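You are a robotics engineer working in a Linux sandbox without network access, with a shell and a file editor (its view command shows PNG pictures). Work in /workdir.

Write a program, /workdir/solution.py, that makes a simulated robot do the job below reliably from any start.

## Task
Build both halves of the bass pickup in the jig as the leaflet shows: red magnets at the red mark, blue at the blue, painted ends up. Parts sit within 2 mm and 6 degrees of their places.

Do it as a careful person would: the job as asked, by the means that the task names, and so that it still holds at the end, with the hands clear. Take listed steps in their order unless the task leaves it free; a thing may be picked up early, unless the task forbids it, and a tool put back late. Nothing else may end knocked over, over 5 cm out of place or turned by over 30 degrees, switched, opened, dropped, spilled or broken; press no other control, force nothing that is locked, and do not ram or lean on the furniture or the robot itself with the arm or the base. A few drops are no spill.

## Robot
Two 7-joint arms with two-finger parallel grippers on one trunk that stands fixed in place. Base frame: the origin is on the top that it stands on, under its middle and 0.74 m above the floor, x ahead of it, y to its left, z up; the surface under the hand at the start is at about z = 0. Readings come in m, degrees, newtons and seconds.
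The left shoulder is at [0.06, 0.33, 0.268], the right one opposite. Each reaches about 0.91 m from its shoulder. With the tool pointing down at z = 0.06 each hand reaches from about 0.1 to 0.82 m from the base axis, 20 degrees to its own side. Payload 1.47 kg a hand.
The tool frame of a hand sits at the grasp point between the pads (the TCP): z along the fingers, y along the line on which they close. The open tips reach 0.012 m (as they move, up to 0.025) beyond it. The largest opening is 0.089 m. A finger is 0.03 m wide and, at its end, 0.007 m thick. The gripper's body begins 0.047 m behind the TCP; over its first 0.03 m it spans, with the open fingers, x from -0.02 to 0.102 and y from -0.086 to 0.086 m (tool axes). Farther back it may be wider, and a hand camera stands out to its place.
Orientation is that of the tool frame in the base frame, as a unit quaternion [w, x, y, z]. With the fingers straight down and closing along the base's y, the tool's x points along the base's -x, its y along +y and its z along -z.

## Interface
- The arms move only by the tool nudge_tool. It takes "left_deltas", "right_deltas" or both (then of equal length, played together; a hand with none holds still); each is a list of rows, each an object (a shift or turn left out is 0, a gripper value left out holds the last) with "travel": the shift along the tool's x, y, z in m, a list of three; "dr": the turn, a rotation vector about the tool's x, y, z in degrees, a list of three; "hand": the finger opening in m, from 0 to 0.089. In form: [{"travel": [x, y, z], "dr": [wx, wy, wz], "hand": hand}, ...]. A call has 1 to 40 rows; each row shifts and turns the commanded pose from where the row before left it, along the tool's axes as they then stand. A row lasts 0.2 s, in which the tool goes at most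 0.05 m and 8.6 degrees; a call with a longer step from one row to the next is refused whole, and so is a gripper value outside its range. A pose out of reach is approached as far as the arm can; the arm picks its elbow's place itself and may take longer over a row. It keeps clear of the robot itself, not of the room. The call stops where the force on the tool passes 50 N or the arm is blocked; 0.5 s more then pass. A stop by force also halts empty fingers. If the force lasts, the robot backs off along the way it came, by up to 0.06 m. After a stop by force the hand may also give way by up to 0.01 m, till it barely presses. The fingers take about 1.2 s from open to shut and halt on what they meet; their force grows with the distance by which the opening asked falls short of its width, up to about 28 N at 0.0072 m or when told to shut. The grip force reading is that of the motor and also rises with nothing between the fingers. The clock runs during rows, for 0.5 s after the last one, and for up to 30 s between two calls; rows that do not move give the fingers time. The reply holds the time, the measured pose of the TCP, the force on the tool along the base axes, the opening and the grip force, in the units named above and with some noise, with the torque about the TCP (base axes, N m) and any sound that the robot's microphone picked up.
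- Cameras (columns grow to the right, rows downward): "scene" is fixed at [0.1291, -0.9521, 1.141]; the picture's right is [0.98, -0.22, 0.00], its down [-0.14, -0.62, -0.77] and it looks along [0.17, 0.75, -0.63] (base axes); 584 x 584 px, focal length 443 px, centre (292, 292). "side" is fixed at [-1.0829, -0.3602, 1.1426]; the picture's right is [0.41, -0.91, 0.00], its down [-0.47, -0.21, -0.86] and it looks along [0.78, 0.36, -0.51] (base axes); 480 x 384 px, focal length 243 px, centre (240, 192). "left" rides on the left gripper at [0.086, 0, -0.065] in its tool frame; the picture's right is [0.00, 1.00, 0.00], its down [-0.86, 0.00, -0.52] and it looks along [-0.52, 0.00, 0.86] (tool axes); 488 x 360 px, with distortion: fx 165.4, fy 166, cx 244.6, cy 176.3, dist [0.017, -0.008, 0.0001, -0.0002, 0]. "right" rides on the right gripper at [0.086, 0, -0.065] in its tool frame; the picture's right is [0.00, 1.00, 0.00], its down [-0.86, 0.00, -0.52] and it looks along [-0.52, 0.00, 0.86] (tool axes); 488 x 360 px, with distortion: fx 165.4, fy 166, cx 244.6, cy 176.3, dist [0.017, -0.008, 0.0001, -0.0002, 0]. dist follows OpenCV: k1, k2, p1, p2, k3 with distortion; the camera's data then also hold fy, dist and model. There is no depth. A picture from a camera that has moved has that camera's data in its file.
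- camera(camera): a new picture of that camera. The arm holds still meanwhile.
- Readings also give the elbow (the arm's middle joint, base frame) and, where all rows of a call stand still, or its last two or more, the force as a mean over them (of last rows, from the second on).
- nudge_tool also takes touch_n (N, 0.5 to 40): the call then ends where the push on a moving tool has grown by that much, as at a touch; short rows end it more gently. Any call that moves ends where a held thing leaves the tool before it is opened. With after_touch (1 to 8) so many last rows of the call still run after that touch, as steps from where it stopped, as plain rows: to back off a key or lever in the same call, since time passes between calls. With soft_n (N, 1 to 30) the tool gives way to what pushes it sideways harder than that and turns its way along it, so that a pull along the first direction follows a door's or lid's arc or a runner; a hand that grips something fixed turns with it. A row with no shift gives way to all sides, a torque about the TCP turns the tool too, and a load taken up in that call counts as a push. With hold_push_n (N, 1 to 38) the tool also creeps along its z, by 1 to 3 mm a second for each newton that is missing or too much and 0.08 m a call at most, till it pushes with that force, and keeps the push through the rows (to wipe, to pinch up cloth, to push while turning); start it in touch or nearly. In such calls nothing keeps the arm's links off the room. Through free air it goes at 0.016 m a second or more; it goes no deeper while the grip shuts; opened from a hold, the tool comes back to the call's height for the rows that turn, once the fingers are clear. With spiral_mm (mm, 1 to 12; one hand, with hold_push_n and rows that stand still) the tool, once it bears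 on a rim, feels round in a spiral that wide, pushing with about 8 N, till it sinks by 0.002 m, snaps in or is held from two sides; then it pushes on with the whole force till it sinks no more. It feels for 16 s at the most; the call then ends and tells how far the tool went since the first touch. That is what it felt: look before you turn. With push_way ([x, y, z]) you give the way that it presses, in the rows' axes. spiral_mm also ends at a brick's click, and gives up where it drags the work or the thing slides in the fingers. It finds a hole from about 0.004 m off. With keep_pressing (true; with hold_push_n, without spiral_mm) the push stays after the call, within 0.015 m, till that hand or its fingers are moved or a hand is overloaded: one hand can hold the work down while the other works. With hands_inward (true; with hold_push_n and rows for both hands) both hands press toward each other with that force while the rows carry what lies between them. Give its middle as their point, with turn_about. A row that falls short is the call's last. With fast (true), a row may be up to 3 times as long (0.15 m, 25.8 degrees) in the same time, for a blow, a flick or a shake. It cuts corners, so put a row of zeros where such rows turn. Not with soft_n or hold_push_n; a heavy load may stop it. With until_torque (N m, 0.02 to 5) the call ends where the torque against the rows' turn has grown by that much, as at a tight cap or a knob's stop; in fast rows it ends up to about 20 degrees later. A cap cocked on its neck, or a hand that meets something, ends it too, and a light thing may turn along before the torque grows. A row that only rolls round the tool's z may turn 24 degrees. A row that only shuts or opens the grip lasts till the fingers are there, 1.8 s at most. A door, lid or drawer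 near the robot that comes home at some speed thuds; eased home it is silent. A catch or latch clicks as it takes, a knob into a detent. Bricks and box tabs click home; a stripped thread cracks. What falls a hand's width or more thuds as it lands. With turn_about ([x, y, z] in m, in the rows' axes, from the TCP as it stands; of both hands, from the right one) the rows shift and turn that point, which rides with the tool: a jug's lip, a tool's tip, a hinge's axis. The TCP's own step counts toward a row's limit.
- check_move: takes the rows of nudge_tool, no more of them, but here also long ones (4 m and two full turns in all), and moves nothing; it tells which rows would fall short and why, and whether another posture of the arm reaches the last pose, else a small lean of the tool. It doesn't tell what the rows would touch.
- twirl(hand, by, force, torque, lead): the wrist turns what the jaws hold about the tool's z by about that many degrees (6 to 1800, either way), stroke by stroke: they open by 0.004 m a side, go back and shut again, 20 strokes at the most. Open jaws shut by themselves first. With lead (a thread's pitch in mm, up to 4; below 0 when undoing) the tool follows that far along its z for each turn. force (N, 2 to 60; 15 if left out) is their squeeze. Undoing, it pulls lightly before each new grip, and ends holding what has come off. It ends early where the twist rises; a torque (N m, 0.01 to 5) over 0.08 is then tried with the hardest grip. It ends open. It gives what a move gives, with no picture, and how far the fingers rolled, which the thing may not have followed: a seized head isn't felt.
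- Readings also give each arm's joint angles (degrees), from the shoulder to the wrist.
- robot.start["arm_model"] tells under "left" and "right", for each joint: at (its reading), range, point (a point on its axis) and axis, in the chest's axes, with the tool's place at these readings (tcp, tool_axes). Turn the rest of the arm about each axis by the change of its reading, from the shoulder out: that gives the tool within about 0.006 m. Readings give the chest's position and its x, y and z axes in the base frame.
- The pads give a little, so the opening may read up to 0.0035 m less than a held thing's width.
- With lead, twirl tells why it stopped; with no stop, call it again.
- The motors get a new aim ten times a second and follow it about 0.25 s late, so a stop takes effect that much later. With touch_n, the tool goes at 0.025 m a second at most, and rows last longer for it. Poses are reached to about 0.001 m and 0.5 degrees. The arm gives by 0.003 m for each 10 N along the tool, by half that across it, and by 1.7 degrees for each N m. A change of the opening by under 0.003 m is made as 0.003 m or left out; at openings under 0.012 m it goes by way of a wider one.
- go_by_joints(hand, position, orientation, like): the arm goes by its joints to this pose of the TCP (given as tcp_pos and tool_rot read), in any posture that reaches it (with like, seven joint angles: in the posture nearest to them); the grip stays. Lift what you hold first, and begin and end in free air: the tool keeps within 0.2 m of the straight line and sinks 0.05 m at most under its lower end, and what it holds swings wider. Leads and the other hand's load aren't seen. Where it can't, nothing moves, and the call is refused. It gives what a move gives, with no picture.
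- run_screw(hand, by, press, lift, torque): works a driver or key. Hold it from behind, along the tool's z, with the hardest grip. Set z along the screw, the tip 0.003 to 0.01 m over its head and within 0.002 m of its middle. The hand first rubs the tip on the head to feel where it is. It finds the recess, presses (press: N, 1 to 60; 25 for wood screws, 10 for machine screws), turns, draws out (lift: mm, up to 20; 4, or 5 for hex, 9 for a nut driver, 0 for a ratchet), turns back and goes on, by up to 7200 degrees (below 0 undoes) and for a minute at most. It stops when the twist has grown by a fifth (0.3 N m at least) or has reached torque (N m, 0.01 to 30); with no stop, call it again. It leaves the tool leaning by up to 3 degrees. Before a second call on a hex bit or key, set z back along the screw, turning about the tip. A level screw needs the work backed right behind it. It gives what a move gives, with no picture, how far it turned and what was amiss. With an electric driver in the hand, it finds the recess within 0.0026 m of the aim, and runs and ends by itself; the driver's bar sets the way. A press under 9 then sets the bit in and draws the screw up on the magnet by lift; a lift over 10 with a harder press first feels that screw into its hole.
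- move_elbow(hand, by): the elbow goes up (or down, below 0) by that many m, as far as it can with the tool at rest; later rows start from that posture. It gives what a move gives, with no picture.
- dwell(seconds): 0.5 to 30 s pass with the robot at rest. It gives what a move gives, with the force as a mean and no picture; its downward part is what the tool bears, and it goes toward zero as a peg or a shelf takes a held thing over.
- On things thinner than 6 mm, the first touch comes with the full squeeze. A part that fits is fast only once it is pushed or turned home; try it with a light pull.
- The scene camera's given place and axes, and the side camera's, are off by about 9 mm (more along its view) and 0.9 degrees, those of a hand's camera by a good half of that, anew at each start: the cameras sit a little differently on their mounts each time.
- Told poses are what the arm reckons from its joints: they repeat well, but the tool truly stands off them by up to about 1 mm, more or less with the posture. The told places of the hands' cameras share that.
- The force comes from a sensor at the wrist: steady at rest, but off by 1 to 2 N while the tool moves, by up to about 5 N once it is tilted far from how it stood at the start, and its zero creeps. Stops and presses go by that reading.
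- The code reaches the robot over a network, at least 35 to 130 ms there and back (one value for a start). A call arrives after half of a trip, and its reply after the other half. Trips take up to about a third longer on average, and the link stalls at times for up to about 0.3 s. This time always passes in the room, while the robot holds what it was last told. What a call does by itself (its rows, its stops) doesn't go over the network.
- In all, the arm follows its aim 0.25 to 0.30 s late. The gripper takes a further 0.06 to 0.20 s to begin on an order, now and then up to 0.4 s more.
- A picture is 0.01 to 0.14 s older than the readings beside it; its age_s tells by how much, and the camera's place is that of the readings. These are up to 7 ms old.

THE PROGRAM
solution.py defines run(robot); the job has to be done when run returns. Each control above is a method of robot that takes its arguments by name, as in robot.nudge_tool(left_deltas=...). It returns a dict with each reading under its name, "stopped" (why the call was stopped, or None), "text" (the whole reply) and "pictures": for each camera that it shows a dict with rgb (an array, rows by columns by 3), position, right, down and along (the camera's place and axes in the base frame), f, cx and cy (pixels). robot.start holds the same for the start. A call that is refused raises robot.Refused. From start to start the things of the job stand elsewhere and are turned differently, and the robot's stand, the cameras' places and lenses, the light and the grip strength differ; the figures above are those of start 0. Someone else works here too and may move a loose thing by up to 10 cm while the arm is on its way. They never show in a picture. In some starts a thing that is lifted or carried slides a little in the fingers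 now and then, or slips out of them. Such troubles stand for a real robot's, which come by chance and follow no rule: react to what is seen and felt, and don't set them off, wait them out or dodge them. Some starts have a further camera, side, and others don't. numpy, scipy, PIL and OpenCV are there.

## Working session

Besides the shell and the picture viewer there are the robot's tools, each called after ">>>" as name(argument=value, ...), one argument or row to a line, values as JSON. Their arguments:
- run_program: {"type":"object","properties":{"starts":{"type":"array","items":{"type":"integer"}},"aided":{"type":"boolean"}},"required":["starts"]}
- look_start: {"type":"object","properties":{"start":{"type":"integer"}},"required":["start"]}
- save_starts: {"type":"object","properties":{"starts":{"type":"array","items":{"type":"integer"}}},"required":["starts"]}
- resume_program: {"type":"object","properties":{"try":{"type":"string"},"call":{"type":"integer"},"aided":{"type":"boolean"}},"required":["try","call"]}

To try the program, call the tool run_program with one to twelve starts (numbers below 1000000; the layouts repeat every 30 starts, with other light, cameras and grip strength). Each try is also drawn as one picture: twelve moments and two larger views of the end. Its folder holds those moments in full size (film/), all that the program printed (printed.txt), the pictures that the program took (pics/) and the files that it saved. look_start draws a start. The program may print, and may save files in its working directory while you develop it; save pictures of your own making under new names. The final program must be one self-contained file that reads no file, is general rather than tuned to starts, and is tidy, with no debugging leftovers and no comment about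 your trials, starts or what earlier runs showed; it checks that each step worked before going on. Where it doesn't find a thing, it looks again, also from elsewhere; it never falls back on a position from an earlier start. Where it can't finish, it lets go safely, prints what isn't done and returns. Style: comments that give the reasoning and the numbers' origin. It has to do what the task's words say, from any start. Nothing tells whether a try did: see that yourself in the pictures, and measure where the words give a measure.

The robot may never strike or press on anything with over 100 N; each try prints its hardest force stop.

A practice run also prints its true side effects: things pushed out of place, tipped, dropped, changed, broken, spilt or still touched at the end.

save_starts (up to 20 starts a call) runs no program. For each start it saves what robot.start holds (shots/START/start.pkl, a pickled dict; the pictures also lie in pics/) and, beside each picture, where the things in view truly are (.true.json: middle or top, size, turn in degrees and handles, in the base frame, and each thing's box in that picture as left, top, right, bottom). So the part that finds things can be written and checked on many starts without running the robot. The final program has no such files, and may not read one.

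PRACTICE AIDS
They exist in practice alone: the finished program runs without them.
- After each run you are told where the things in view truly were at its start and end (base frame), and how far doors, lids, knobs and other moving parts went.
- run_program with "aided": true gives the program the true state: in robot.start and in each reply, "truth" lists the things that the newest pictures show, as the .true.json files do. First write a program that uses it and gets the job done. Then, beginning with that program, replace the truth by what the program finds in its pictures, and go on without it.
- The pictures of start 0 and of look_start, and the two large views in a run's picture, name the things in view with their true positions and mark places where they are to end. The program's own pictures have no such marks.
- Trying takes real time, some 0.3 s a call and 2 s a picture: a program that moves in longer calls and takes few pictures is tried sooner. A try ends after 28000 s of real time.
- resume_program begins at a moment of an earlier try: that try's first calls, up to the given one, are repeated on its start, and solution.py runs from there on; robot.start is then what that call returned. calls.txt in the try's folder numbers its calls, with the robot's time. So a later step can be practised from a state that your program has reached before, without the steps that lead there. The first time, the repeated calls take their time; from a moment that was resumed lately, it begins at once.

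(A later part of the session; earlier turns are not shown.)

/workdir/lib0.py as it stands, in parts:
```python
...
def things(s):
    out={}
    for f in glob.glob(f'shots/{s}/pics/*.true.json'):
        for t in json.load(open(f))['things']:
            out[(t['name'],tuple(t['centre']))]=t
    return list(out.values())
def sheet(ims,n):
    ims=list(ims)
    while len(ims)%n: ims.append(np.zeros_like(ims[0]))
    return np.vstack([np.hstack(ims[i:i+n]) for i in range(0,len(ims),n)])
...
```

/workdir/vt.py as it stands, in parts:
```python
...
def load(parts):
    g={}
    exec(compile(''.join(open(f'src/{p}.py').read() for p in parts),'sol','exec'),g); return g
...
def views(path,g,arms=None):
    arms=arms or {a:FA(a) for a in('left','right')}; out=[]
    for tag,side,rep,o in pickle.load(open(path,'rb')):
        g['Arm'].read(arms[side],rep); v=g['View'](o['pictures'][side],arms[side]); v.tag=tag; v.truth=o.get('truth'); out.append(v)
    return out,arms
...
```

View /workdir/v/a.png

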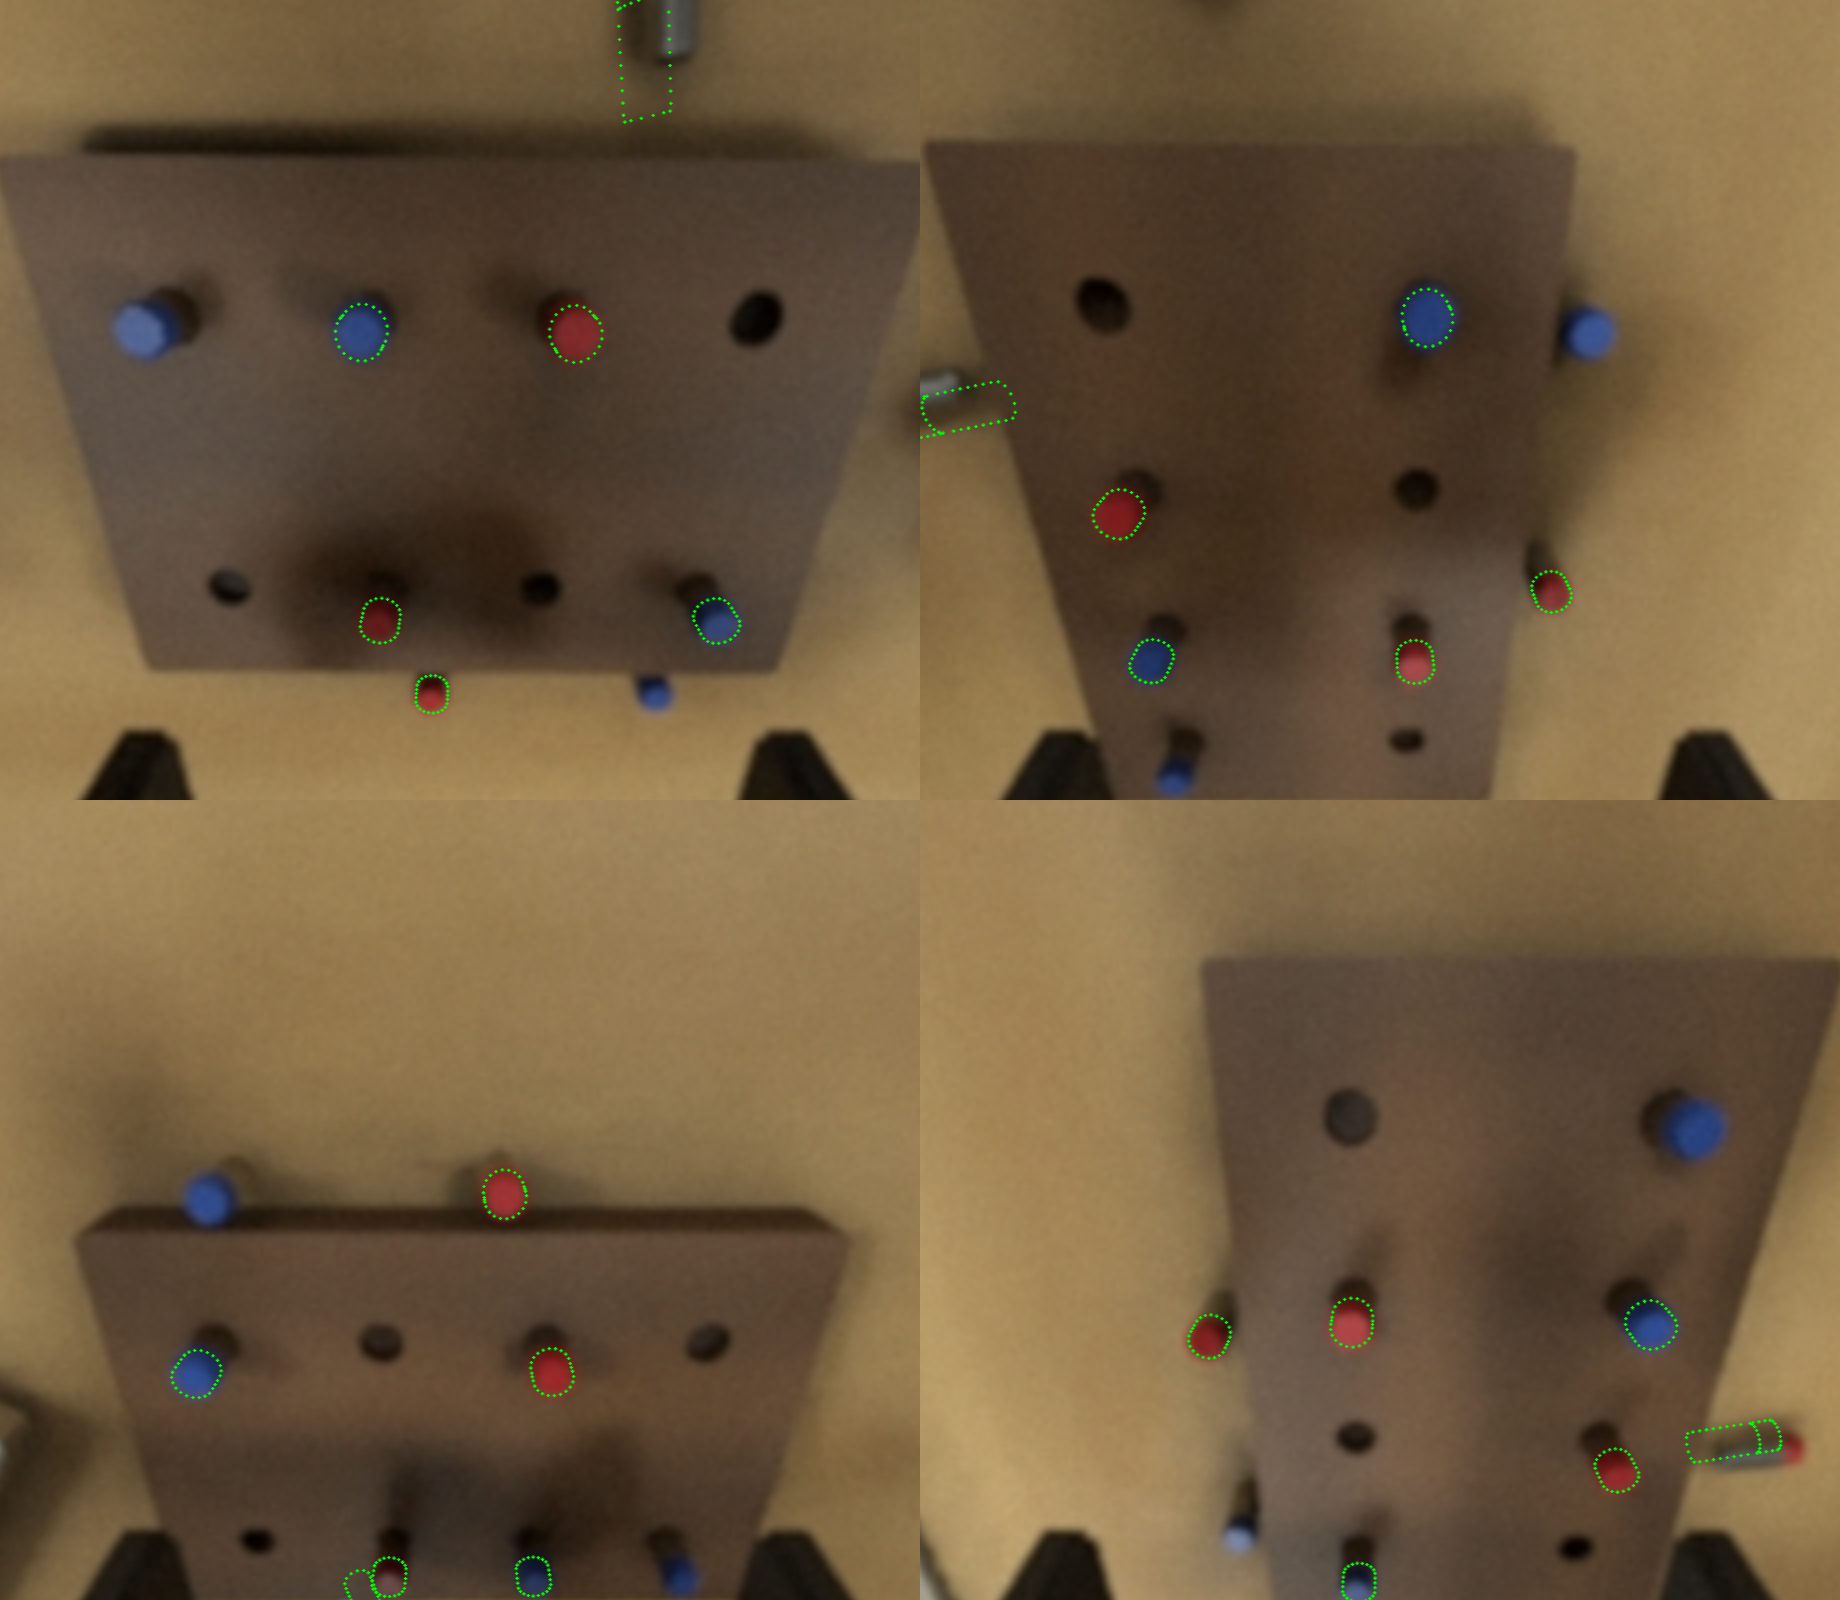

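```bash
cd /workdir; ls; ls src runs; cat src/a_head.py src/b_arm.py
```

```text
base.py
ex1.py
ex2.py
ex3.py
fit1.py
fit2.pkl
fit2.py
kin_test.py
lib0.py
pics
runs
shots
solution.py
src
start0
v
vt.py
runs:
003_start1
004_start1
005_start1
006_start1
007_start1
008_start1

src:
a_head.py
b_arm.py
c_view.py
dev.py
import itertools

import cv2
import numpy as np
from scipy import ndimage
from scipy.optimize import least_squares
from scipy.spatial.transform import Rotation

MM = 0.001
UP = np.array([0.0, 0.0, 1.0])


class Setback(Exception):
    """A step did not work; whoever catches this looks again and tries anew."""


# --------------------------------------------------------------------------- geometry

def turn(vector):
    """Rotation matrix of a rotation vector (radians)."""
    return cv2.Rodrigues(np.asarray(vector, float))[0]


def turn_vector(matrix):
    return Rotation.from_matrix(matrix).as_rotvec()


def about_z(degrees):
    return turn([0, 0, np.radians(degrees)])


def about_y(degrees):
    return turn([0, np.radians(degrees), 0])


def pointing_down(yaw):
    """Tool axes with the fingers down. At yaw 0 the hand's camera is on the robot's side."""
    return about_z(yaw) @ np.diag([-1.0, 1.0, -1.0])


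def heading(vector):
    return np.degrees(np.arctan2(vector[1], vector[0]))


def wrap(degrees, period=360):
    return (degrees + period / 2) % period - period / 2


def unit(vector):
    return np.asarray(vector, float) / max(np.linalg.norm(vector), 1e-12)


class Pose:
    """A frame: `p` is its origin, the columns of `R` are its axes."""

    def __init__(self, p, R=np.eye(3)):
        self.p, self.R = np.array(p, float), np.array(R, float)

    def __call__(self, points):
        return np.asarray(points) @ self.R.T + self.p

    def __matmul__(self, other):
        return Pose(self(other.p), self.R @ other.R)

    def inv(self):
        return Pose(-self.R.T @ self.p, self.R.T)

    def shifted(self, by):
        return Pose(self.p + by, self.R)

    def raised(self, by):
        return self.shifted(UP * by)

    def at_height(self, z):
        return self.raised(z - self.p[2])

    def varied(self, change):
        """Shifted by change[:3] and turned by change[3:], along and about its own axes."""
        return self @ Pose(change[:3], turn(change[3:]))

    @property
    def yaw(self):
        return heading(self.R[:, 0])

    @property
    def tilt(self):
        return np.degrees(np.arccos(np.clip(abs(self.R[2, 2]), 0, 1)))


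# --------------------------------------------------------------------------- the arms

OPEN = 0.089
TRAVEL_Z = 0.11     # TCP height at which a held part clears the tallest work (38 mm) by 3 cm
NEAREST = 0.24      # closer to its own column than this, an arm folds up to its elbow's limit


def tip_reach(opening):
    """How far the finger tips stand beyond the TCP. The fingers swing on 55 mm links, which
    stand straight at an opening of 17 mm: 12 mm when wide open, 25 mm at the most."""
    return 0.0253 - 0.055 + np.sqrt(0.055 ** 2 - ((opening - 0.017) / 2) ** 2)


class Linkage:
    """Kinematics from the robot's own arm model; used to choose postures and ways round."""

    def __init__(self, model, chest):
        self.at, self.limits = np.array(model["at"]), np.array(model["range"])
        self.points = chest(model["point"])
        self.axes = np.array([unit(a) for a in model["axis"]]) @ chest.R.T
        self.tool = chest @ Pose(model["tcp"], np.transpose(model["tool_axes"]))

    def forward(self, joints):
        """The tool's pose, the Jacobian and the joints' places."""
        link, points, axes = Pose([0, 0, 0]), [], []
        for point, axis, angle in zip(self.points, self.axes, np.radians(joints - self.at)):
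            points.append(link(point))
            axes.append(link.R @ axis)
            R = turn(axis * angle)
            link = link @ Pose(point - R @ point, R)
        tool, points, axes = link @ self.tool, np.array(points), np.array(axes)
        return tool, np.vstack([np.cross(axes, tool.p - points).T, axes.T]), points

    def solve(self, pose, joints, free_roll=False):
        """Joint angles near `joints` that reach the pose, or None."""
        limits = self.limits.copy()
        if free_roll:
            limits[6] = -1000, 1000
        weight = np.array([1, 1, 1, 0.2, 0.2, 0.2])     # a radian counts as the hand's length
        for _ in range(60):
            tool, jacobian, _ = self.forward(joints)
            error = np.r_[pose.p - tool.p, turn_vector(pose.R @ tool.R.T)] * weight
            if np.linalg.norm(error) < 0.5 * MM:
                return joints
            jacobian = jacobian * weight[:, None]
            for _ in range(2):      # the second pass leaves out joints that are at a limit
                step = np.degrees(jacobian.T @ np.linalg.solve(
                    jacobian @ jacobian.T + 1e-4 * np.eye(6), error))
                jacobian = jacobian * ~(((joints <= limits[:, 0]) & (step < 0))
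                                        | ((joints >= limits[:, 1]) & (step > 0)))
            joints = np.clip(joints + step * min(1, 20 / max(abs(step).max(), 1e-9)), *limits.T)
        return None

    def slack(self, joints):
        """Degrees to the nearest joint limit."""
        return np.minimum(joints - self.limits[:, 0], self.limits[:, 1] - joints).min()

    def postures(self, poses, now):
        """Elbow-up postures at the first pose from which the others follow, best first."""
        rng, found = np.random.default_rng(0), []
        for seed in [now, *rng.uniform(*self.limits.T, (60, 7))]:
            chain = [self.solve(poses[0], seed)]
            for pose in poses[1:]:
                if chain[-1] is not None:
                    chain.append(self.solve(pose, chain[-1]))
            if chain[-1] is not None and min(self.forward(q)[2][3, 2] for q in chain) > 0.36:
                slack = min(self.slack(q) for q in chain)
                found.append((min(slack, 25) - 0.04 * abs(chain[0] - now).sum(), chain[0]))
        distinct = []
        for _, joints in sorted(found, key=lambda entry: -entry[0]):
            if all(abs(joints - other).max() > 30 for other in distinct):
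                distinct.append(joints)
        return distinct


def rows_through(start, poses, step, degrees):
    """Rows for nudge_tool that lead through the poses, none longer than step and degrees."""
    rows = []
    for pose in poses:
        shift, spin = pose.p - start.p, turn_vector(start.R.T @ pose.R)
        count = int(np.ceil(max(np.linalg.norm(shift) / step,
                                np.degrees(np.linalg.norm(spin)) / degrees, 1e-9)))
        for i in range(count):
            axes = start.R @ turn(spin * i / count)
            rows.append({"travel": (axes.T @ shift / count).tolist(),
                         "dr": np.degrees(spin / count).tolist()})
        start = pose
    return rows


class Arm:
    def __init__(self, robot, side):
        start = robot.start
        self.robot, self.side = robot, side
        chest = Pose(start["chest position"], np.transpose(start["chest axes"]))
        self.linkage = Linkage(start["arm_model"][side], chest)
        self.column = self.linkage.points[0, :2]
        self.outward = np.sign(self.column[1])
        self.read(start)
        self.aim = self.pose        # rows count from the commanded pose, not the measured one
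        self.mount = np.zeros(6)    # how the camera sits off its told place, in its own axes

    def read(self, reply):
        def get(name):
            return np.array(reply[f"{self.side}_{name}"], float)
        self.pose = Pose(get("tcp_pos"), Rotation.from_quat(np.roll(get("tool_rot"), -1)).as_matrix())
        self.force, self.joints = get("contact_force"), get("joint angles")
        self.opening, self.squeeze = float(get("gripper_width")), float(get("finger_force"))
        self.reply = reply

    def send(self, rows, **options):
        self.read(self.robot.nudge_tool(**{f"{self.side}_deltas": rows}, **options))
        return self.reply

    def move(self, *poses, step=0.04, hand=None):
        """Straight lines through free air."""
        rows = rows_through(self.aim, poses, step, 8.4)
        if hand is not None:
            rows[0]["hand"] = hand
        for first in range(0, len(rows), 40):
            reply = self.send(rows[first:first + 40])
            if reply["stopped"] or "out of reach" in reply["text"]:
                self.aim = self.pose
                raise Setback(f"the {self.side} arm was held up: {reply['stopped'] or 'out of reach'}")
        self.aim = poses[-1]

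    def feel(self, pose, newtons, step=2 * MM):
        """Go straight toward the pose until something pushes back. True if it did."""
        start = self.aim
        step = max(step, np.linalg.norm(pose.p - start.p) / 39)
        reply = self.send(rows_through(start, [pose], step, 4), touch_n=newtons)
        if "out of reach" in reply["text"]:
            self.aim = self.pose
            raise Setback(f"the {self.side} arm fell short")
        self.aim = pose
        if reply["stopped"]:        # the commanded pose stays on the line, as far as the tool got
            way = unit(pose.p - start.p)
            self.aim = Pose(start.p + way * ((self.pose.p - start.p) @ way), pose.R)
        return bool(reply["stopped"])

    def grip(self, opening):
        self.send([{"hand": float(opening)}])

    def reaches(self, poses):
        rows = rows_through(self.aim, poses, 0.3, 60)
        return "every row is in reach" in self.robot.check_move(**{f"{self.side}_deltas": rows})["text"]

    def ways_to(self, goal):
        """The ways over the work to a pose, for either sense of turning the wrist."""
        start = self.aim
        near = np.linalg.norm(goal.p[:2] - start.p[:2]) < 0.03
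        spin = wrap(heading(goal.R[:, 1]) - heading(start.R[:, 1]))
        ways = []
        for twist in (spin, spin - np.copysign(360, spin)):
            if near and abs(twist) < 20:
                ways.append([goal])
                continue
            a, b = (pose.at_height(max(pose.p[2], TRAVEL_Z)) for pose in (start, goal))
            lean = turn_vector(a.R.T @ about_z(-twist) @ b.R)
            count = int(np.ceil(max(np.linalg.norm(b.p - a.p) / 0.078, abs(twist) / 33, 1)))
            way = [a] if a.p[2] > start.p[2] else []
            for t in np.arange(1, count + 1) / count:
                p = a.p + (b.p - a.p) * t
                if t < 1:
                    if abs(twist) > 40 and abs(p[1]) < 0.45:
                        # The camera swings 0.1 m out; the leaflet's face is 0.47 m ahead.
                        p[0] = min(p[0], 0.34)
                    radial = p[:2] - self.column
                    p[:2] = self.column + unit(radial) * max(np.linalg.norm(radial), NEAREST)
                way.append(Pose(p, about_z(twist * t) @ a.R @ turn(lean * t)))
            ways.append(way + ([goal] if b.p[2] > goal.p[2] else []))
        return ways

    def roll_after(self, way):
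        """The last joint's angle at the end of a way, as far as the model foresees it."""
        joints = self.joints
        for pose in way:
            joints = self.linkage.solve(pose, joints, free_roll=True)
            if joints is None:
                return None
        return joints[6]

    def plain_way(self, goal, then=()):
        """A way to the goal from which the poses `then` are in reach too, or None."""
        ways = [(self.roll_after([*way, *then]), way) for way in self.ways_to(goal)]
        ways = [(abs(roll), way) for roll, way in ways if roll is not None and abs(roll) < 215]
        for _, way in sorted(ways, key=lambda entry: entry[0]):
            if self.reaches([*way, *then]):
                return way
        return None

    def go(self, goal, then=(), hand=None):
        """Travel to a pose, changing the arm's posture on the way if that is needed."""
        way = self.plain_way(goal, then) or self.repose(goal, then)
        self.move(*way, hand=hand)

    def repose(self, goal, then):
        """Change posture high up, at a safe distance from the column and from the leaflet."""
        radial = goal.p[:2] - self.column
        spot = self.column + unit(radial) * np.clip(np.linalg.norm(radial), 0.2, 0.55)
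        high = Pose([min(spot[0], 0.27), spot[1], 0.22], goal.R)
        postures = self.linkage.postures([high, goal, *then], self.joints)
        if postures:
            self.move(self.aim.at_height(max(self.aim.p[2], 0.2)))
            if self.aim.p[0] > 0.3:
                self.move(self.aim.shifted([0.3 - self.aim.p[0], 0, 0]))
        for joints in postures[:3]:
            try:
                self.read(self.robot.go_by_joints(
                    hand=self.side, position=high.p.tolist(), like=joints.tolist(),
                    orientation=np.roll(Rotation.from_matrix(high.R).as_quat(), 1).tolist()))
            except self.robot.Refused:
                continue
            self.aim = self.pose if self.reply["stopped"] else high
            way = self.plain_way(goal, then)
            if way:
                return way
        raise Setback(f"the {self.side} arm cannot reach {goal.p.round(3)}")
```

```bash
cd /workdir; cat src/c_view.py src/dev.py vt.py lib0.py; cat ex3.py
```

```text
# --------------------------------------------------------------------------- pictures

class View:
    """One picture of a hand's camera, with the geometry that goes with it."""

    def __init__(self, picture, arm):
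        self.arm, self.tool, self.opening = arm, arm.pose, arm.opening
        self.rgb = picture["rgb"].astype(np.float32)
        self.focal = np.array([picture["f"], picture.get("fy", picture["f"])])
        self.centre = np.array([picture["cx"], picture["cy"]])
        self.dist = np.array(picture.get("dist", np.zeros(5)))
        u, _, vt = np.linalg.svd(np.transpose([picture[k] for k in ("right", "down", "along")]))
        self.told = Pose(picture["position"], u @ vt)

    def camera(self, mount=None):
        return self.told.varied(self.arm.mount if mount is None else mount)

    def project(self, points, mount=None):
        camera = self.camera(mount)
        local = (np.asarray(points) - camera.p) @ camera.R
        flat = np.clip(local[..., :2] / np.maximum(local[..., 2:], 1e-4), -2.2, 2.2)
        x, y = flat[..., 0], flat[..., 1]
        k1, k2, p1, p2, k3 = self.dist
        r2 = np.minimum(x * x + y * y, 4.0)
        radial = 1 + r2 * (k1 + r2 * (k2 + r2 * k3))
        bent = np.stack([x * radial + 2 * p1 * x * y + p2 * (r2 + 2 * x * x),
                         y * radial + 2 * p2 * x * y + p1 * (r2 + 2 * y * y)], -1)
        return bent * self.focal + self.centre

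    def rays(self, pixels):
        matrix = np.diag([*self.focal, 1.0])
        matrix[:2, 2] = self.centre
        flat = cv2.undistortPoints(np.reshape(pixels, (-1, 1, 2)).astype(float), matrix, self.dist)
        return np.c_[flat[:, 0], np.ones(len(flat))] @ self.camera().R.T

    def on_level(self, pixels, z):
        """Where the pixels' rays meet the level z."""
        origin, rays = self.camera().p, self.rays(pixels)
        return origin + rays * ((z - origin[2]) / np.minimum(rays[:, 2:], -1e-6))

    def sample(self, pixels, image=None):
        image = self.rgb if image is None else image
        grid = np.asarray(pixels, np.float32).reshape(-1, pixels.shape[-2], 2)
        values = cv2.remap(image, grid, None, cv2.INTER_CUBIC, borderMode=cv2.BORDER_REPLICATE)
        return values.reshape(pixels.shape[:-1] + image.shape[2:])

    def sees(self, points):
        """Which points lie in the picture and are not hidden by the hand itself."""
        pixels = self.project(points)
        height, width = self.rgb.shape[:2]
        seen = (pixels.min(-1) > 4) & (pixels[..., 0] < width - 5) & (pixels[..., 1] < height - 45)
        to_tool = self.tool.inv()
        eye = to_tool(self.camera().p)
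        way = to_tool(points) - eye
        way[abs(way) < 1e-9] = 1e-9
        half, tip = self.opening / 2, tip_reach(self.opening)
        for side in (1, -1):    # each finger is a box, and so is the knuckle behind it
            for outer, end in ((half + 0.011, tip + 0.5 * MM), (half + 0.045, tip - 0.036)):
                a = (np.array([-0.0158, side * (half + 0.3 * MM), -0.06]) - eye) / way
                b = (np.array([0.0158, side * outer, end]) - eye) / way
                enter, leave = np.minimum(a, b).max(-1), np.maximum(a, b).min(-1)
                seen &= (enter > leave) | (enter > 1)
        return seen


# --------------------------------------------------------------------------- fitting outlines

# Colour keys: the weights for red, green and blue under which a shape is brighter than
# what lies around it. ANY takes an edge between any two colours.
ANY = np.zeros(3)
DARK = -np.ones(3) / np.sqrt(3)
PAINT = {"red": unit([1.0, -1.45, 0.45]), "blue": unit([0.35, -1.35, 1.0])}


def edges(points, tangents, inside, key):
    """Samples of an outline, one to a row: place, direction, a point inside, colour key."""
    points = np.asarray(points, float)
    return np.hstack([np.broadcast_to(part, points.shape) for part in (points, tangents, inside, key)])


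def oblong(length, width, key, middle=(0, 0, 0), corner=3 * MM):
    """The straight sides of a level rectangle, sampled every 2.5 mm."""
    sides = []
    for along, across, span, reach in ((0, 1, length, width), (1, 0, width, length)):
        steps = np.linspace(corner - span / 2, span / 2 - corner, int(span / 0.0025) - 1)
        for sign in (1, -1):
            points = np.outer(steps, np.eye(3)[along]) + np.eye(3)[across] * sign * reach / 2
            sides.append(edges(points + middle, np.eye(3)[along], middle, key))
    return np.vstack(sides)


def arc(middle, radius, key, start=0.0, span=2 * np.pi, count=16, inside=None):
    angle = start + span * (np.arange(count) + 0.5) / count
    cos, sin = np.cos(angle), np.sin(angle)
    return edges(np.c_[cos, sin, 0 * cos] * radius + middle, np.c_[-sin, cos, 0 * cos],
                 middle if inside is None else inside, key)


def find_edges(view, pose, outline, reach):
    """For each visible sample: its place, the edge pixel found within `reach` px across the
    outline, the direction across, and whether there was an edge at all."""
    outline = outline[view.sees(pose(outline[:, :3]))]
    points, keys = outline[:, :3], outline[:, 9:]
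    if not len(points):
        return points, np.zeros((0, 2)), np.zeros((0, 2)), np.zeros(0, bool)
    pixels = view.project(pose(points))
    along = view.project(pose(points + outline[:, 3:6] * 1e-4)) - pixels
    along /= np.maximum(np.linalg.norm(along, axis=1, keepdims=True), 1e-9)
    across = along[:, ::-1] * [1, -1]
    across *= np.sign(((pixels - view.project(pose(outline[:, 6:9]))) * across).sum(1))[:, None]
    steps = np.arange(-reach - 1, reach + 1.01, 0.25)
    lines = pixels[:, None] + across[:, None] * steps[:, None]
    profile = sum(view.sample(lines + k * along[:, None]) for k in (-0.7, 0, 0.7)) / 3
    slope = ndimage.gaussian_filter1d(profile, 2.0, axis=1, order=1) * 4
    strength = np.where(keys.any(1)[:, None], -(slope * keys[:, None]).sum(2),
                        np.linalg.norm(slope, axis=2))
    peaks = (strength == ndimage.maximum_filter1d(strength, 3, axis=1)) & (abs(steps) <= reach)
    best = np.clip((strength * peaks * np.exp(-(steps / reach) ** 2)).argmax(1), 1, len(steps) - 2)
    rows = np.arange(len(points))
    a, b, c = (strength[rows, best + k] for k in (-1, 0, 1))
    offset = steps[best] + 0.125 * np.clip((a - c) / np.minimum(a - 2 * b + c, -1e-9), -1, 1)
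    found = peaks[rows, best] & (b > 2.5)       # grain alone gives up to 2 levels a pixel
    return points, pixels + across * offset[:, None], across, found


def leeway(x=0.0, y=0.0, z=0.0, roll=0.0, pitch=0.0, yaw=0.0):
    """How far a pose may be off along and about its own axes, in mm and degrees."""
    return np.maximum(np.r_[np.array([x, y, z]) * MM, np.radians([roll, pitch, yaw])], 1e-7)


MOUNT_LEEWAY = leeway(6, 6, 6, 0.6, 0.6, 0.6)   # the makers' figures for a hand's camera


def fit(views, shape, guess, loose, reaches=(4, 2.5, 1.5, 1.5), calibrate=False):
    """The pose at which a shape's outline lies best on the edges in the views.

    `shape(eye)` gives the outline as seen from a point in its own frame. With `calibrate`
    the camera's mount is solved for, too. The pose gets a `match`: the share of the visible
    outline that lies within 0.8 px of an edge, and `seen`: the share that is visible."""
    arm = views[0].arm
    scale = np.r_[loose, MOUNT_LEEWAY] if calibrate else loose
    state = np.r_[np.zeros(6), arm.mount / MOUNT_LEEWAY] if calibrate else np.zeros(6)

    def misfit(state, pairs):
        pose = guess.varied(state[:6] * loose)
        mount = state[6:] * MOUNT_LEEWAY if calibrate else None
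        return np.concatenate([((view.project(pose(points), mount) - pixels) * across).sum(1)
                               for view, (points, pixels, across, _) in zip(views, pairs)])

    for reach in reaches:
        pose = guess.varied(state[:6] * loose)
        outlines = [shape(pose.inv()(view.camera().p)) for view in views]
        pairs = [find_edges(view, pose, outline, reach) for view, outline in zip(views, outlines)]
        found = np.concatenate([pair[3] for pair in pairs])
        error = misfit(state, pairs)
        slopes = np.transpose([(misfit(state + step * 1e-6 / scale, pairs) - error) * size / 1e-6
                               for step, size in zip(np.eye(len(state)), scale)])
        change = np.zeros(len(state))
        for tolerance in np.geomspace(reach, max(0.35, reach / 5), 5):
            # Stray edges weigh little. Neighbouring samples share their errors, so each
            # counts as good to 0.6 px only, though it scatters by 0.2.
            weight = found / (1 + ((error + slopes @ change) / tolerance) ** 2) / 0.6 ** 2
            change = -np.linalg.solve(slopes.T @ (slopes * weight[:, None]) + np.eye(len(state)),
                                      slopes.T @ (error * weight) + state)
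        state = state + change
        if calibrate:
            arm.mount = state[6:] * MOUNT_LEEWAY
    pose = guess.varied(state[:6] * loose)
    pose.match = np.sum(found & (abs(misfit(state, pairs)) < 0.8)) / max(len(found), 1)
    pose.seen = len(found) / sum(map(len, outlines))
    return pose


# --------------------------------------------------------------------------- the things
# Sizes in m, measured by triangulation. A thing's frame has its origin in the middle of its
# top face (for a magnet: of its painted end), z up and x along its length.

JIG_TOP = 0.018
NEST = {"red": np.array([-0.040, 0.022, 0]), "blue": np.array([0.040, -0.022, 0])}
MARK = {"red": np.array([-0.040, 0.051, 0]), "blue": np.array([0.040, -0.051, 0])}
NEST_WALL = 0.005
SIZE = {"plate": (0.056, 0.026, 0.002), "coil": (0.056, 0.026, 0.016), "cover": (0.061, 0.031, 0.014)}
HOLES = np.outer([-0.018, -0.006, 0.006, 0.018], [1, 0, 0])
MAGNET_LENGTH, MAGNET_RADIUS, MAGNET_PAINT = 0.020, 0.0039, 0.005

OUTLINE = {
    "jig": np.vstack([oblong(0.062, 0.014, PAINT[c], MARK[c] + 0.3 * MM * UP, 1.5 * MM) for c in MARK]),
    "plate": oblong(0.0555, 0.0256, ANY),       # its edges are rounded off a little
    "coil": np.vstack([oblong(0.056, 0.026, ANY), *(arc(h, 0.0041, DARK) for h in HOLES)]),
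    "cover": np.vstack([oblong(0.061, 0.031, ANY), *(arc(h, 0.0044, DARK) for h in HOLES)]),
}


def flat_shape(kind):
    return lambda eye: OUTLINE[kind]


def magnet_shape(colour, body=False):
    """The outline of a magnet's painted end and, with `body`, of its bare steel too."""
    def shape(eye):
        facing = np.arctan2(eye[1], eye[0])
        near, far = facing - np.pi / 2, facing + np.pi / 2
        cap, key = -UP * MAGNET_PAINT / 2, PAINT[colour]
        parts = [arc(0 * UP, MAGNET_RADIUS, key, far if eye[2] > 0 else near, np.pi, 10, cap),
                 arc(-UP * MAGNET_PAINT, MAGNET_RADIUS, key, near, np.pi, 10, cap)]
        for side in (near, far):
            rim = np.array([np.cos(side), np.sin(side), 0]) * MAGNET_RADIUS
            parts.append(edges(rim - np.outer([0.2, 0.5, 0.8], UP * MAGNET_PAINT), UP, cap, key))
            if body:
                parts.append(edges(rim - np.outer(np.linspace(0.35, 0.95, 8), UP * MAGNET_LENGTH), UP, cap, ANY))
        if body:
            parts.append(arc(-UP * MAGNET_LENGTH, MAGNET_RADIUS, ANY,
                             far if eye[2] < -MAGNET_LENGTH else near, np.pi, 6, cap))
        return np.vstack(parts)
    return shape


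import pickle, time
LOG=[]
def dbg(*a): print(*a, flush=True)
def mm(v): return np.round(np.asarray(v)*1000,1)
_read=Arm.read
def read(s,o):
    _read(s,o)
    extra=[l for l in o['text'].split('\n') if not l.startswith(('left_','right_','chest','clock','left joints','right joints'))]
    if VERBOSE: dbg('   ',s.side,'t',o['clock'],'p',mm(s.pose.p),'yaw %.1f'%wrap(s.pose.yaw-180),'f',s.force,'w',s.opening,'gf',s.squeeze,'q',s.joints.round().astype(int).tolist(),(o['stopped'] or '')[:70],extra)
VERBOSE=True
Arm.read=read
def shot(A,tag):
    o=A.robot.camera(camera=A.side); LOG.append((tag,A.side,A.reply,o)); return o.get('truth')
from lib0 import *
import types
import numpy as np
np.set_printoptions(suppress=True,linewidth=200,precision=3)
def load(parts):
    g={}
    exec(compile(''.join(open(f'src/{p}.py').read() for p in parts),'sol','exec'),g); return g
class FA:
    def __init__(s,side): s.side=side; s.mount=np.zeros(6)
def views(path,g,arms=None):
    arms=arms or {a:FA(a) for a in('left','right')}; out=[]
    for tag,side,rep,o in pickle.load(open(path,'rb')):
        g['Arm'].read(arms[side],rep); v=g['View'](o['pictures'][side],arms[side]); v.tag=tag; v.truth=o.get('truth'); out.append(v)
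    return out,arms
def ortho(v,pose,w,h,res=0.00025):
    x=np.arange(-w/2,w/2,res); y=np.arange(h/2,-h/2,-res); X,Y=np.meshgrid(x,y)
    P=pose(np.stack([X,Y,0*X],-1)); return np.clip(v.sample(v.project(P)),0,255).astype(np.uint8)[...,::-1].copy()
def draw(v,items,k=4,box=None,gain=1):
    im=up(np.clip(v.rgb*gain,0,255).astype(np.uint8)[...,::-1],k)
    for pose,shape in items:
        o=shape(pose.inv()(v.camera().p)); P=pose(o[:,:3]); vis=v.sees(P)
        for u,s in zip(v.project(P),vis):
            cv2.circle(im,tuple(np.round(((u+.5)*k-.5)*8).astype(int)),8,(0,255,0) if s else (255,0,255),-1,cv2.LINE_AA,3)
    if box is not None: im=im[box[1]*k:box[3]*k,box[0]*k:box[2]*k]
    return im
import pickle, json, glob, numpy as np, cv2
def things(s):
    out={}
    for f in glob.glob(f'shots/{s}/pics/*.true.json'):
        for t in json.load(open(f))['things']:
            out[(t['name'],tuple(t['centre']))]=t
    return list(out.values())
def sheet(ims,n):
    ims=list(ims)
    while len(ims)%n: ims.append(np.zeros_like(ims[0]))
    return np.vstack([np.hstack(ims[i:i+n]) for i in range(0,len(ims),n)])
def up(a,k): return cv2.resize(a,None,fx=k,fy=k,interpolation=cv2.INTER_CUBIC)
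def run(robot):
    t0=time.time()
    L=Arm(robot,'left'); R=Arm(robot,'right')
    T=robot.start['truth']
    def get(n): return [t for t in T if t['name']==n]
    R.go(Pose([0.2,-0.62,0.25],pointing_down(-60)))
    j=np.array(get('pickup jig')[0]['centre'])
    def around(A,c,tag,yaws,z,offs):
        for y in yaws:
            for o,zz in zip(offs,z):
                Rt=pointing_down(y)
                try: A.go(Pose(np.r_[c[:2],zz]-Rt[:,0]*o,Rt)); shot(A,tag)
                except Setback as e: dbg('SETBACK',e)
    around(L,j,'jig',(-60,0,60,120,180,220),(0.11,0.06),(0.05,0.02))
    c=np.array(get('brass base plate')[1]['centre'])
    around(L,c,'plate',(180,90,0,-90),(0.05,),(0.06,))
    c=np.array(get('wound coil')[0]['centre'])
    around(L,c,'coil',(-90,0,90,180),(0.06,0.045),(0.08,0.0))
    c=np.array(get('pickup cover')[0]['centre'])
    around(L,c,'cover',(180,90,0,-90),(0.05,0.035),(0.07,0.0))
    L.go(Pose([0.2,0.62,0.25],pointing_down(60)))
    c=np.array([0.28,-0.3,0])
    around(R,c,'stand',(0,-90,-180,-270),(0.07,),(0.02,))
    pickle.dump(LOG,open('log.pkl','wb'))
    dbg('real',time.time()-t0)
```

View /workdir/start0/pics/000_scene.png

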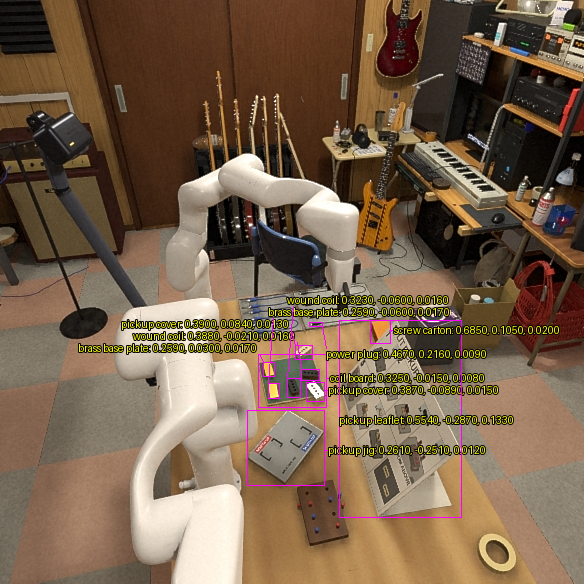

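```bash
cd /workdir; python -c "
from lib0 import *
for t in things(1): print(t)
"; ls runs/008_start1; ls v | head -80
```

```text
{'name': 'pickup jig', 'centre': [0.221, -0.093, 0.012], 'size': [0.19, 0.13, 0.023], 'yaw': -36.0, 'tilt': 0, 'foot_top_z': [0.0, 0.023], 'box': [91, -19, 205, 97]}
{'name': 'brass base plate', 'centre': [0.209, 0.18, 0.017], 'size': [0.056, 0.026, 0.002], 'yaw': -87.0, 'tilt': 0, 'foot_top_z': [0.016, 0.018], 'box': [287, -1, 323, 24]}
{'name': 'wound coil', 'centre': [0.272, 0.154, 0.016], 'size': [0.056, 0.026, 0.016], 'yaw': -90.0, 'tilt': 0, 'foot_top_z': [0.008, 0.024], 'box': [269, 49, 302, 68]}
{'name': 'pickup cover', 'centre': [0.248, 0.296, 0.007], 'size': [0.061, 0.031, 0.014], 'yaw': 132.0, 'tilt': 0, 'foot_top_z': [0.0, 0.014], 'box': [342, 19, 385, 63]}
{'name': 'north pole magnet', 'centre': [0.19, -0.27, 0.004], 'size': [0.008, 0.008, 0.02], 'yaw': -82.0, 'tilt': 90, 'foot_top_z': [-0.001, 0.009], 'box': [32, -5, 47, 13]}
{'name': 'north pole magnet', 'centre': [0.234, -0.284, 0.022], 'size': [0.008, 0.008, 0.02], 'yaw': -90.0, 'tilt': 0, 'foot_top_z': [0.012, 0.032], 'box': [28, 31, 41, 39]}
{'name': 'north pole magnet', 'centre': [0.286, -0.316, 0.022], 'size': [0.008, 0.008, 0.02], 'yaw': -90.0, 'tilt': 0, 'foot_top_z': [0.012, 0.032], 'box': [28, 67, 40, 72]}
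{'name': 'north pole magnet', 'centre': [0.315, -0.307, 0.01], 'size': [0.008, 0.008, 0.02], 'yaw': -3.0, 'tilt': 0, 'foot_top_z': [0.0, 0.02], 'box': [48, 84, 61, 89]}
{'name': 'brass base plate', 'centre': [0.209, 0.09, 0.017], 'size': [0.056, 0.026, 0.002], 'yaw': -92.0, 'tilt': 0, 'foot_top_z': [0.016, 0.018], 'box': [233, 1, 268, 24]}
{'name': 'wound coil', 'centre': [0.343, 0.164, 0.016], 'size': [0.056, 0.026, 0.016], 'yaw': 10.0, 'tilt': 0, 'foot_top_z': [0.008, 0.024], 'box': [277, 84, 293, 116]}
{'name': 'pickup cover', 'centre': [0.337, 0.09, 0.015], 'size': [0.061, 0.031, 0.014], 'yaw': -96.0, 'tilt': 0, 'foot_top_z': [0.008, 0.022], 'box': [235, 88, 265, 108]}
{'name': 'south pole magnet', 'centre': [0.286, -0.252, 0.022], 'size': [0.008, 0.008, 0.02], 'yaw': -90.0, 'tilt': 0, 'foot_top_z': [0.012, 0.032], 'box': [61, 66, 73, 72]}
{'name': 'south pole magnet', 'centre': [0.314, -0.256, 0.01], 'size': [0.008, 0.008, 0.02], 'yaw': 72.0, 'tilt': 0, 'foot_top_z': [0.0, 0.02], 'box': [73, 83, 85, 88]}
{'name': 'south pole magnet', 'centre': [0.234, -0.316, 0.022], 'size': [0.008, 0.008, 0.02], 'yaw': -90.0, 'tilt': 0, 'foot_top_z': [0.012, 0.032], 'box': [11, 31, 24, 40]}
{'name': 'south pole magnet', 'centre': [0.234, -0.348, 0.022], 'size': [0.008, 0.008, 0.02], 'yaw': -90.0, 'tilt': 0, 'foot_top_z': [0.012, 0.032], 'box': [-6, 33, 8, 42]}
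{'name': 'pickup leaflet', 'centre': [0.497, -0.086, 0.133], 'size': [0.42, 0.193, 0.265], 'yaw': -89.0, 'tilt': 0, 'foot_top_z': [0.0, 0.265], 'box': [-4, 125, 278, 282]}
calls.txt
film
film.png
log.pkl
pics
printed.txt
solution.py
a.png
b.png
```

```bash
cd /workdir; cat > t1.py <<'E'
from vt import *
G=load(['a_head','b_arm','c_view'])
V,arms=views('runs/008_start1/log.pkl',G)
print([(i,v.tag,v.tool.p.round(3).tolist()) for i,v in enumerate(V)])
ims=[V[i].rgb.astype(np.uint8)[...,::-1] for i in (2,3,13,17,25,32,33,34,35)]
cv2.imwrite('v/a.png',sheet(ims,3))
E
python t1.py
```

```text
[(0, 'jig', [0.246, -0.137, 0.11]), (1, 'jig', [0.231, -0.11, 0.06]), (2, 'jig', [0.27, -0.093, 0.11]), (3, 'jig', [0.24, -0.093, 0.061]), (4, 'jig', [0.246, -0.049, 0.111]), (5, 'jig', [0.23, -0.076, 0.061]), (6, 'jig', [0.195, -0.049, 0.111]), (7, 'jig', [0.21, -0.076, 0.06]), (8, 'jig', [0.17, -0.093, 0.11]), (9, 'jig', [0.2, -0.093, 0.06]), (10, 'jig', [0.182, -0.125, 0.111]), (11, 'jig', [0.205, -0.106, 0.06]), (12, 'plate', [0.148, 0.09, 0.051]), (13, 'plate', [0.208, 0.15, 0.05]), (14, 'plate', [0.268, 0.09, 0.051]), (15, 'plate', [0.208, 0.03, 0.05]), (16, 'coil', [0.271, 0.074, 0.061]), (17, 'coil', [0.271, 0.154, 0.046]), (18, 'coil', [0.352, 0.154, 0.06]), (19, 'coil', [0.27, 0.154, 0.046]), (20, 'coil', [0.27, 0.234, 0.061]), (21, 'coil', [0.271, 0.154, 0.045]), (22, 'coil', [0.191, 0.154, 0.06]), (23, 'coil', [0.271, 0.155, 0.046]), (24, 'cover', [0.247, 0.296, 0.035]), (25, 'cover', [0.248, 0.367, 0.051]), (26, 'cover', [0.247, 0.296, 0.034]), (27, 'cover', [0.317, 0.296, 0.05]), (28, 'cover', [0.248, 0.296, 0.035]), (29, 'cover', [0.248, 0.226, 0.05]), (30, 'cover', [0.247, 0.296, 0.035]), (31, 'stand', [0.301, -0.3, 0.07]), (32, 'stand', [0.28, -0.32, 0.07]), (33, 'stand',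 [0.26, -0.3, 0.069]), (34, 'stand', [0.28, -0.281, 0.069])]Traceback (most recent call last):
  File "/workdir/t1.py", line 5, in <module>
    ims=[V[i].rgb.astype(np.uint8)[...,::-1] for i in (2,3,13,17,25,32,33,34,35)]
         ~^^^
IndexError: list index out of range
```

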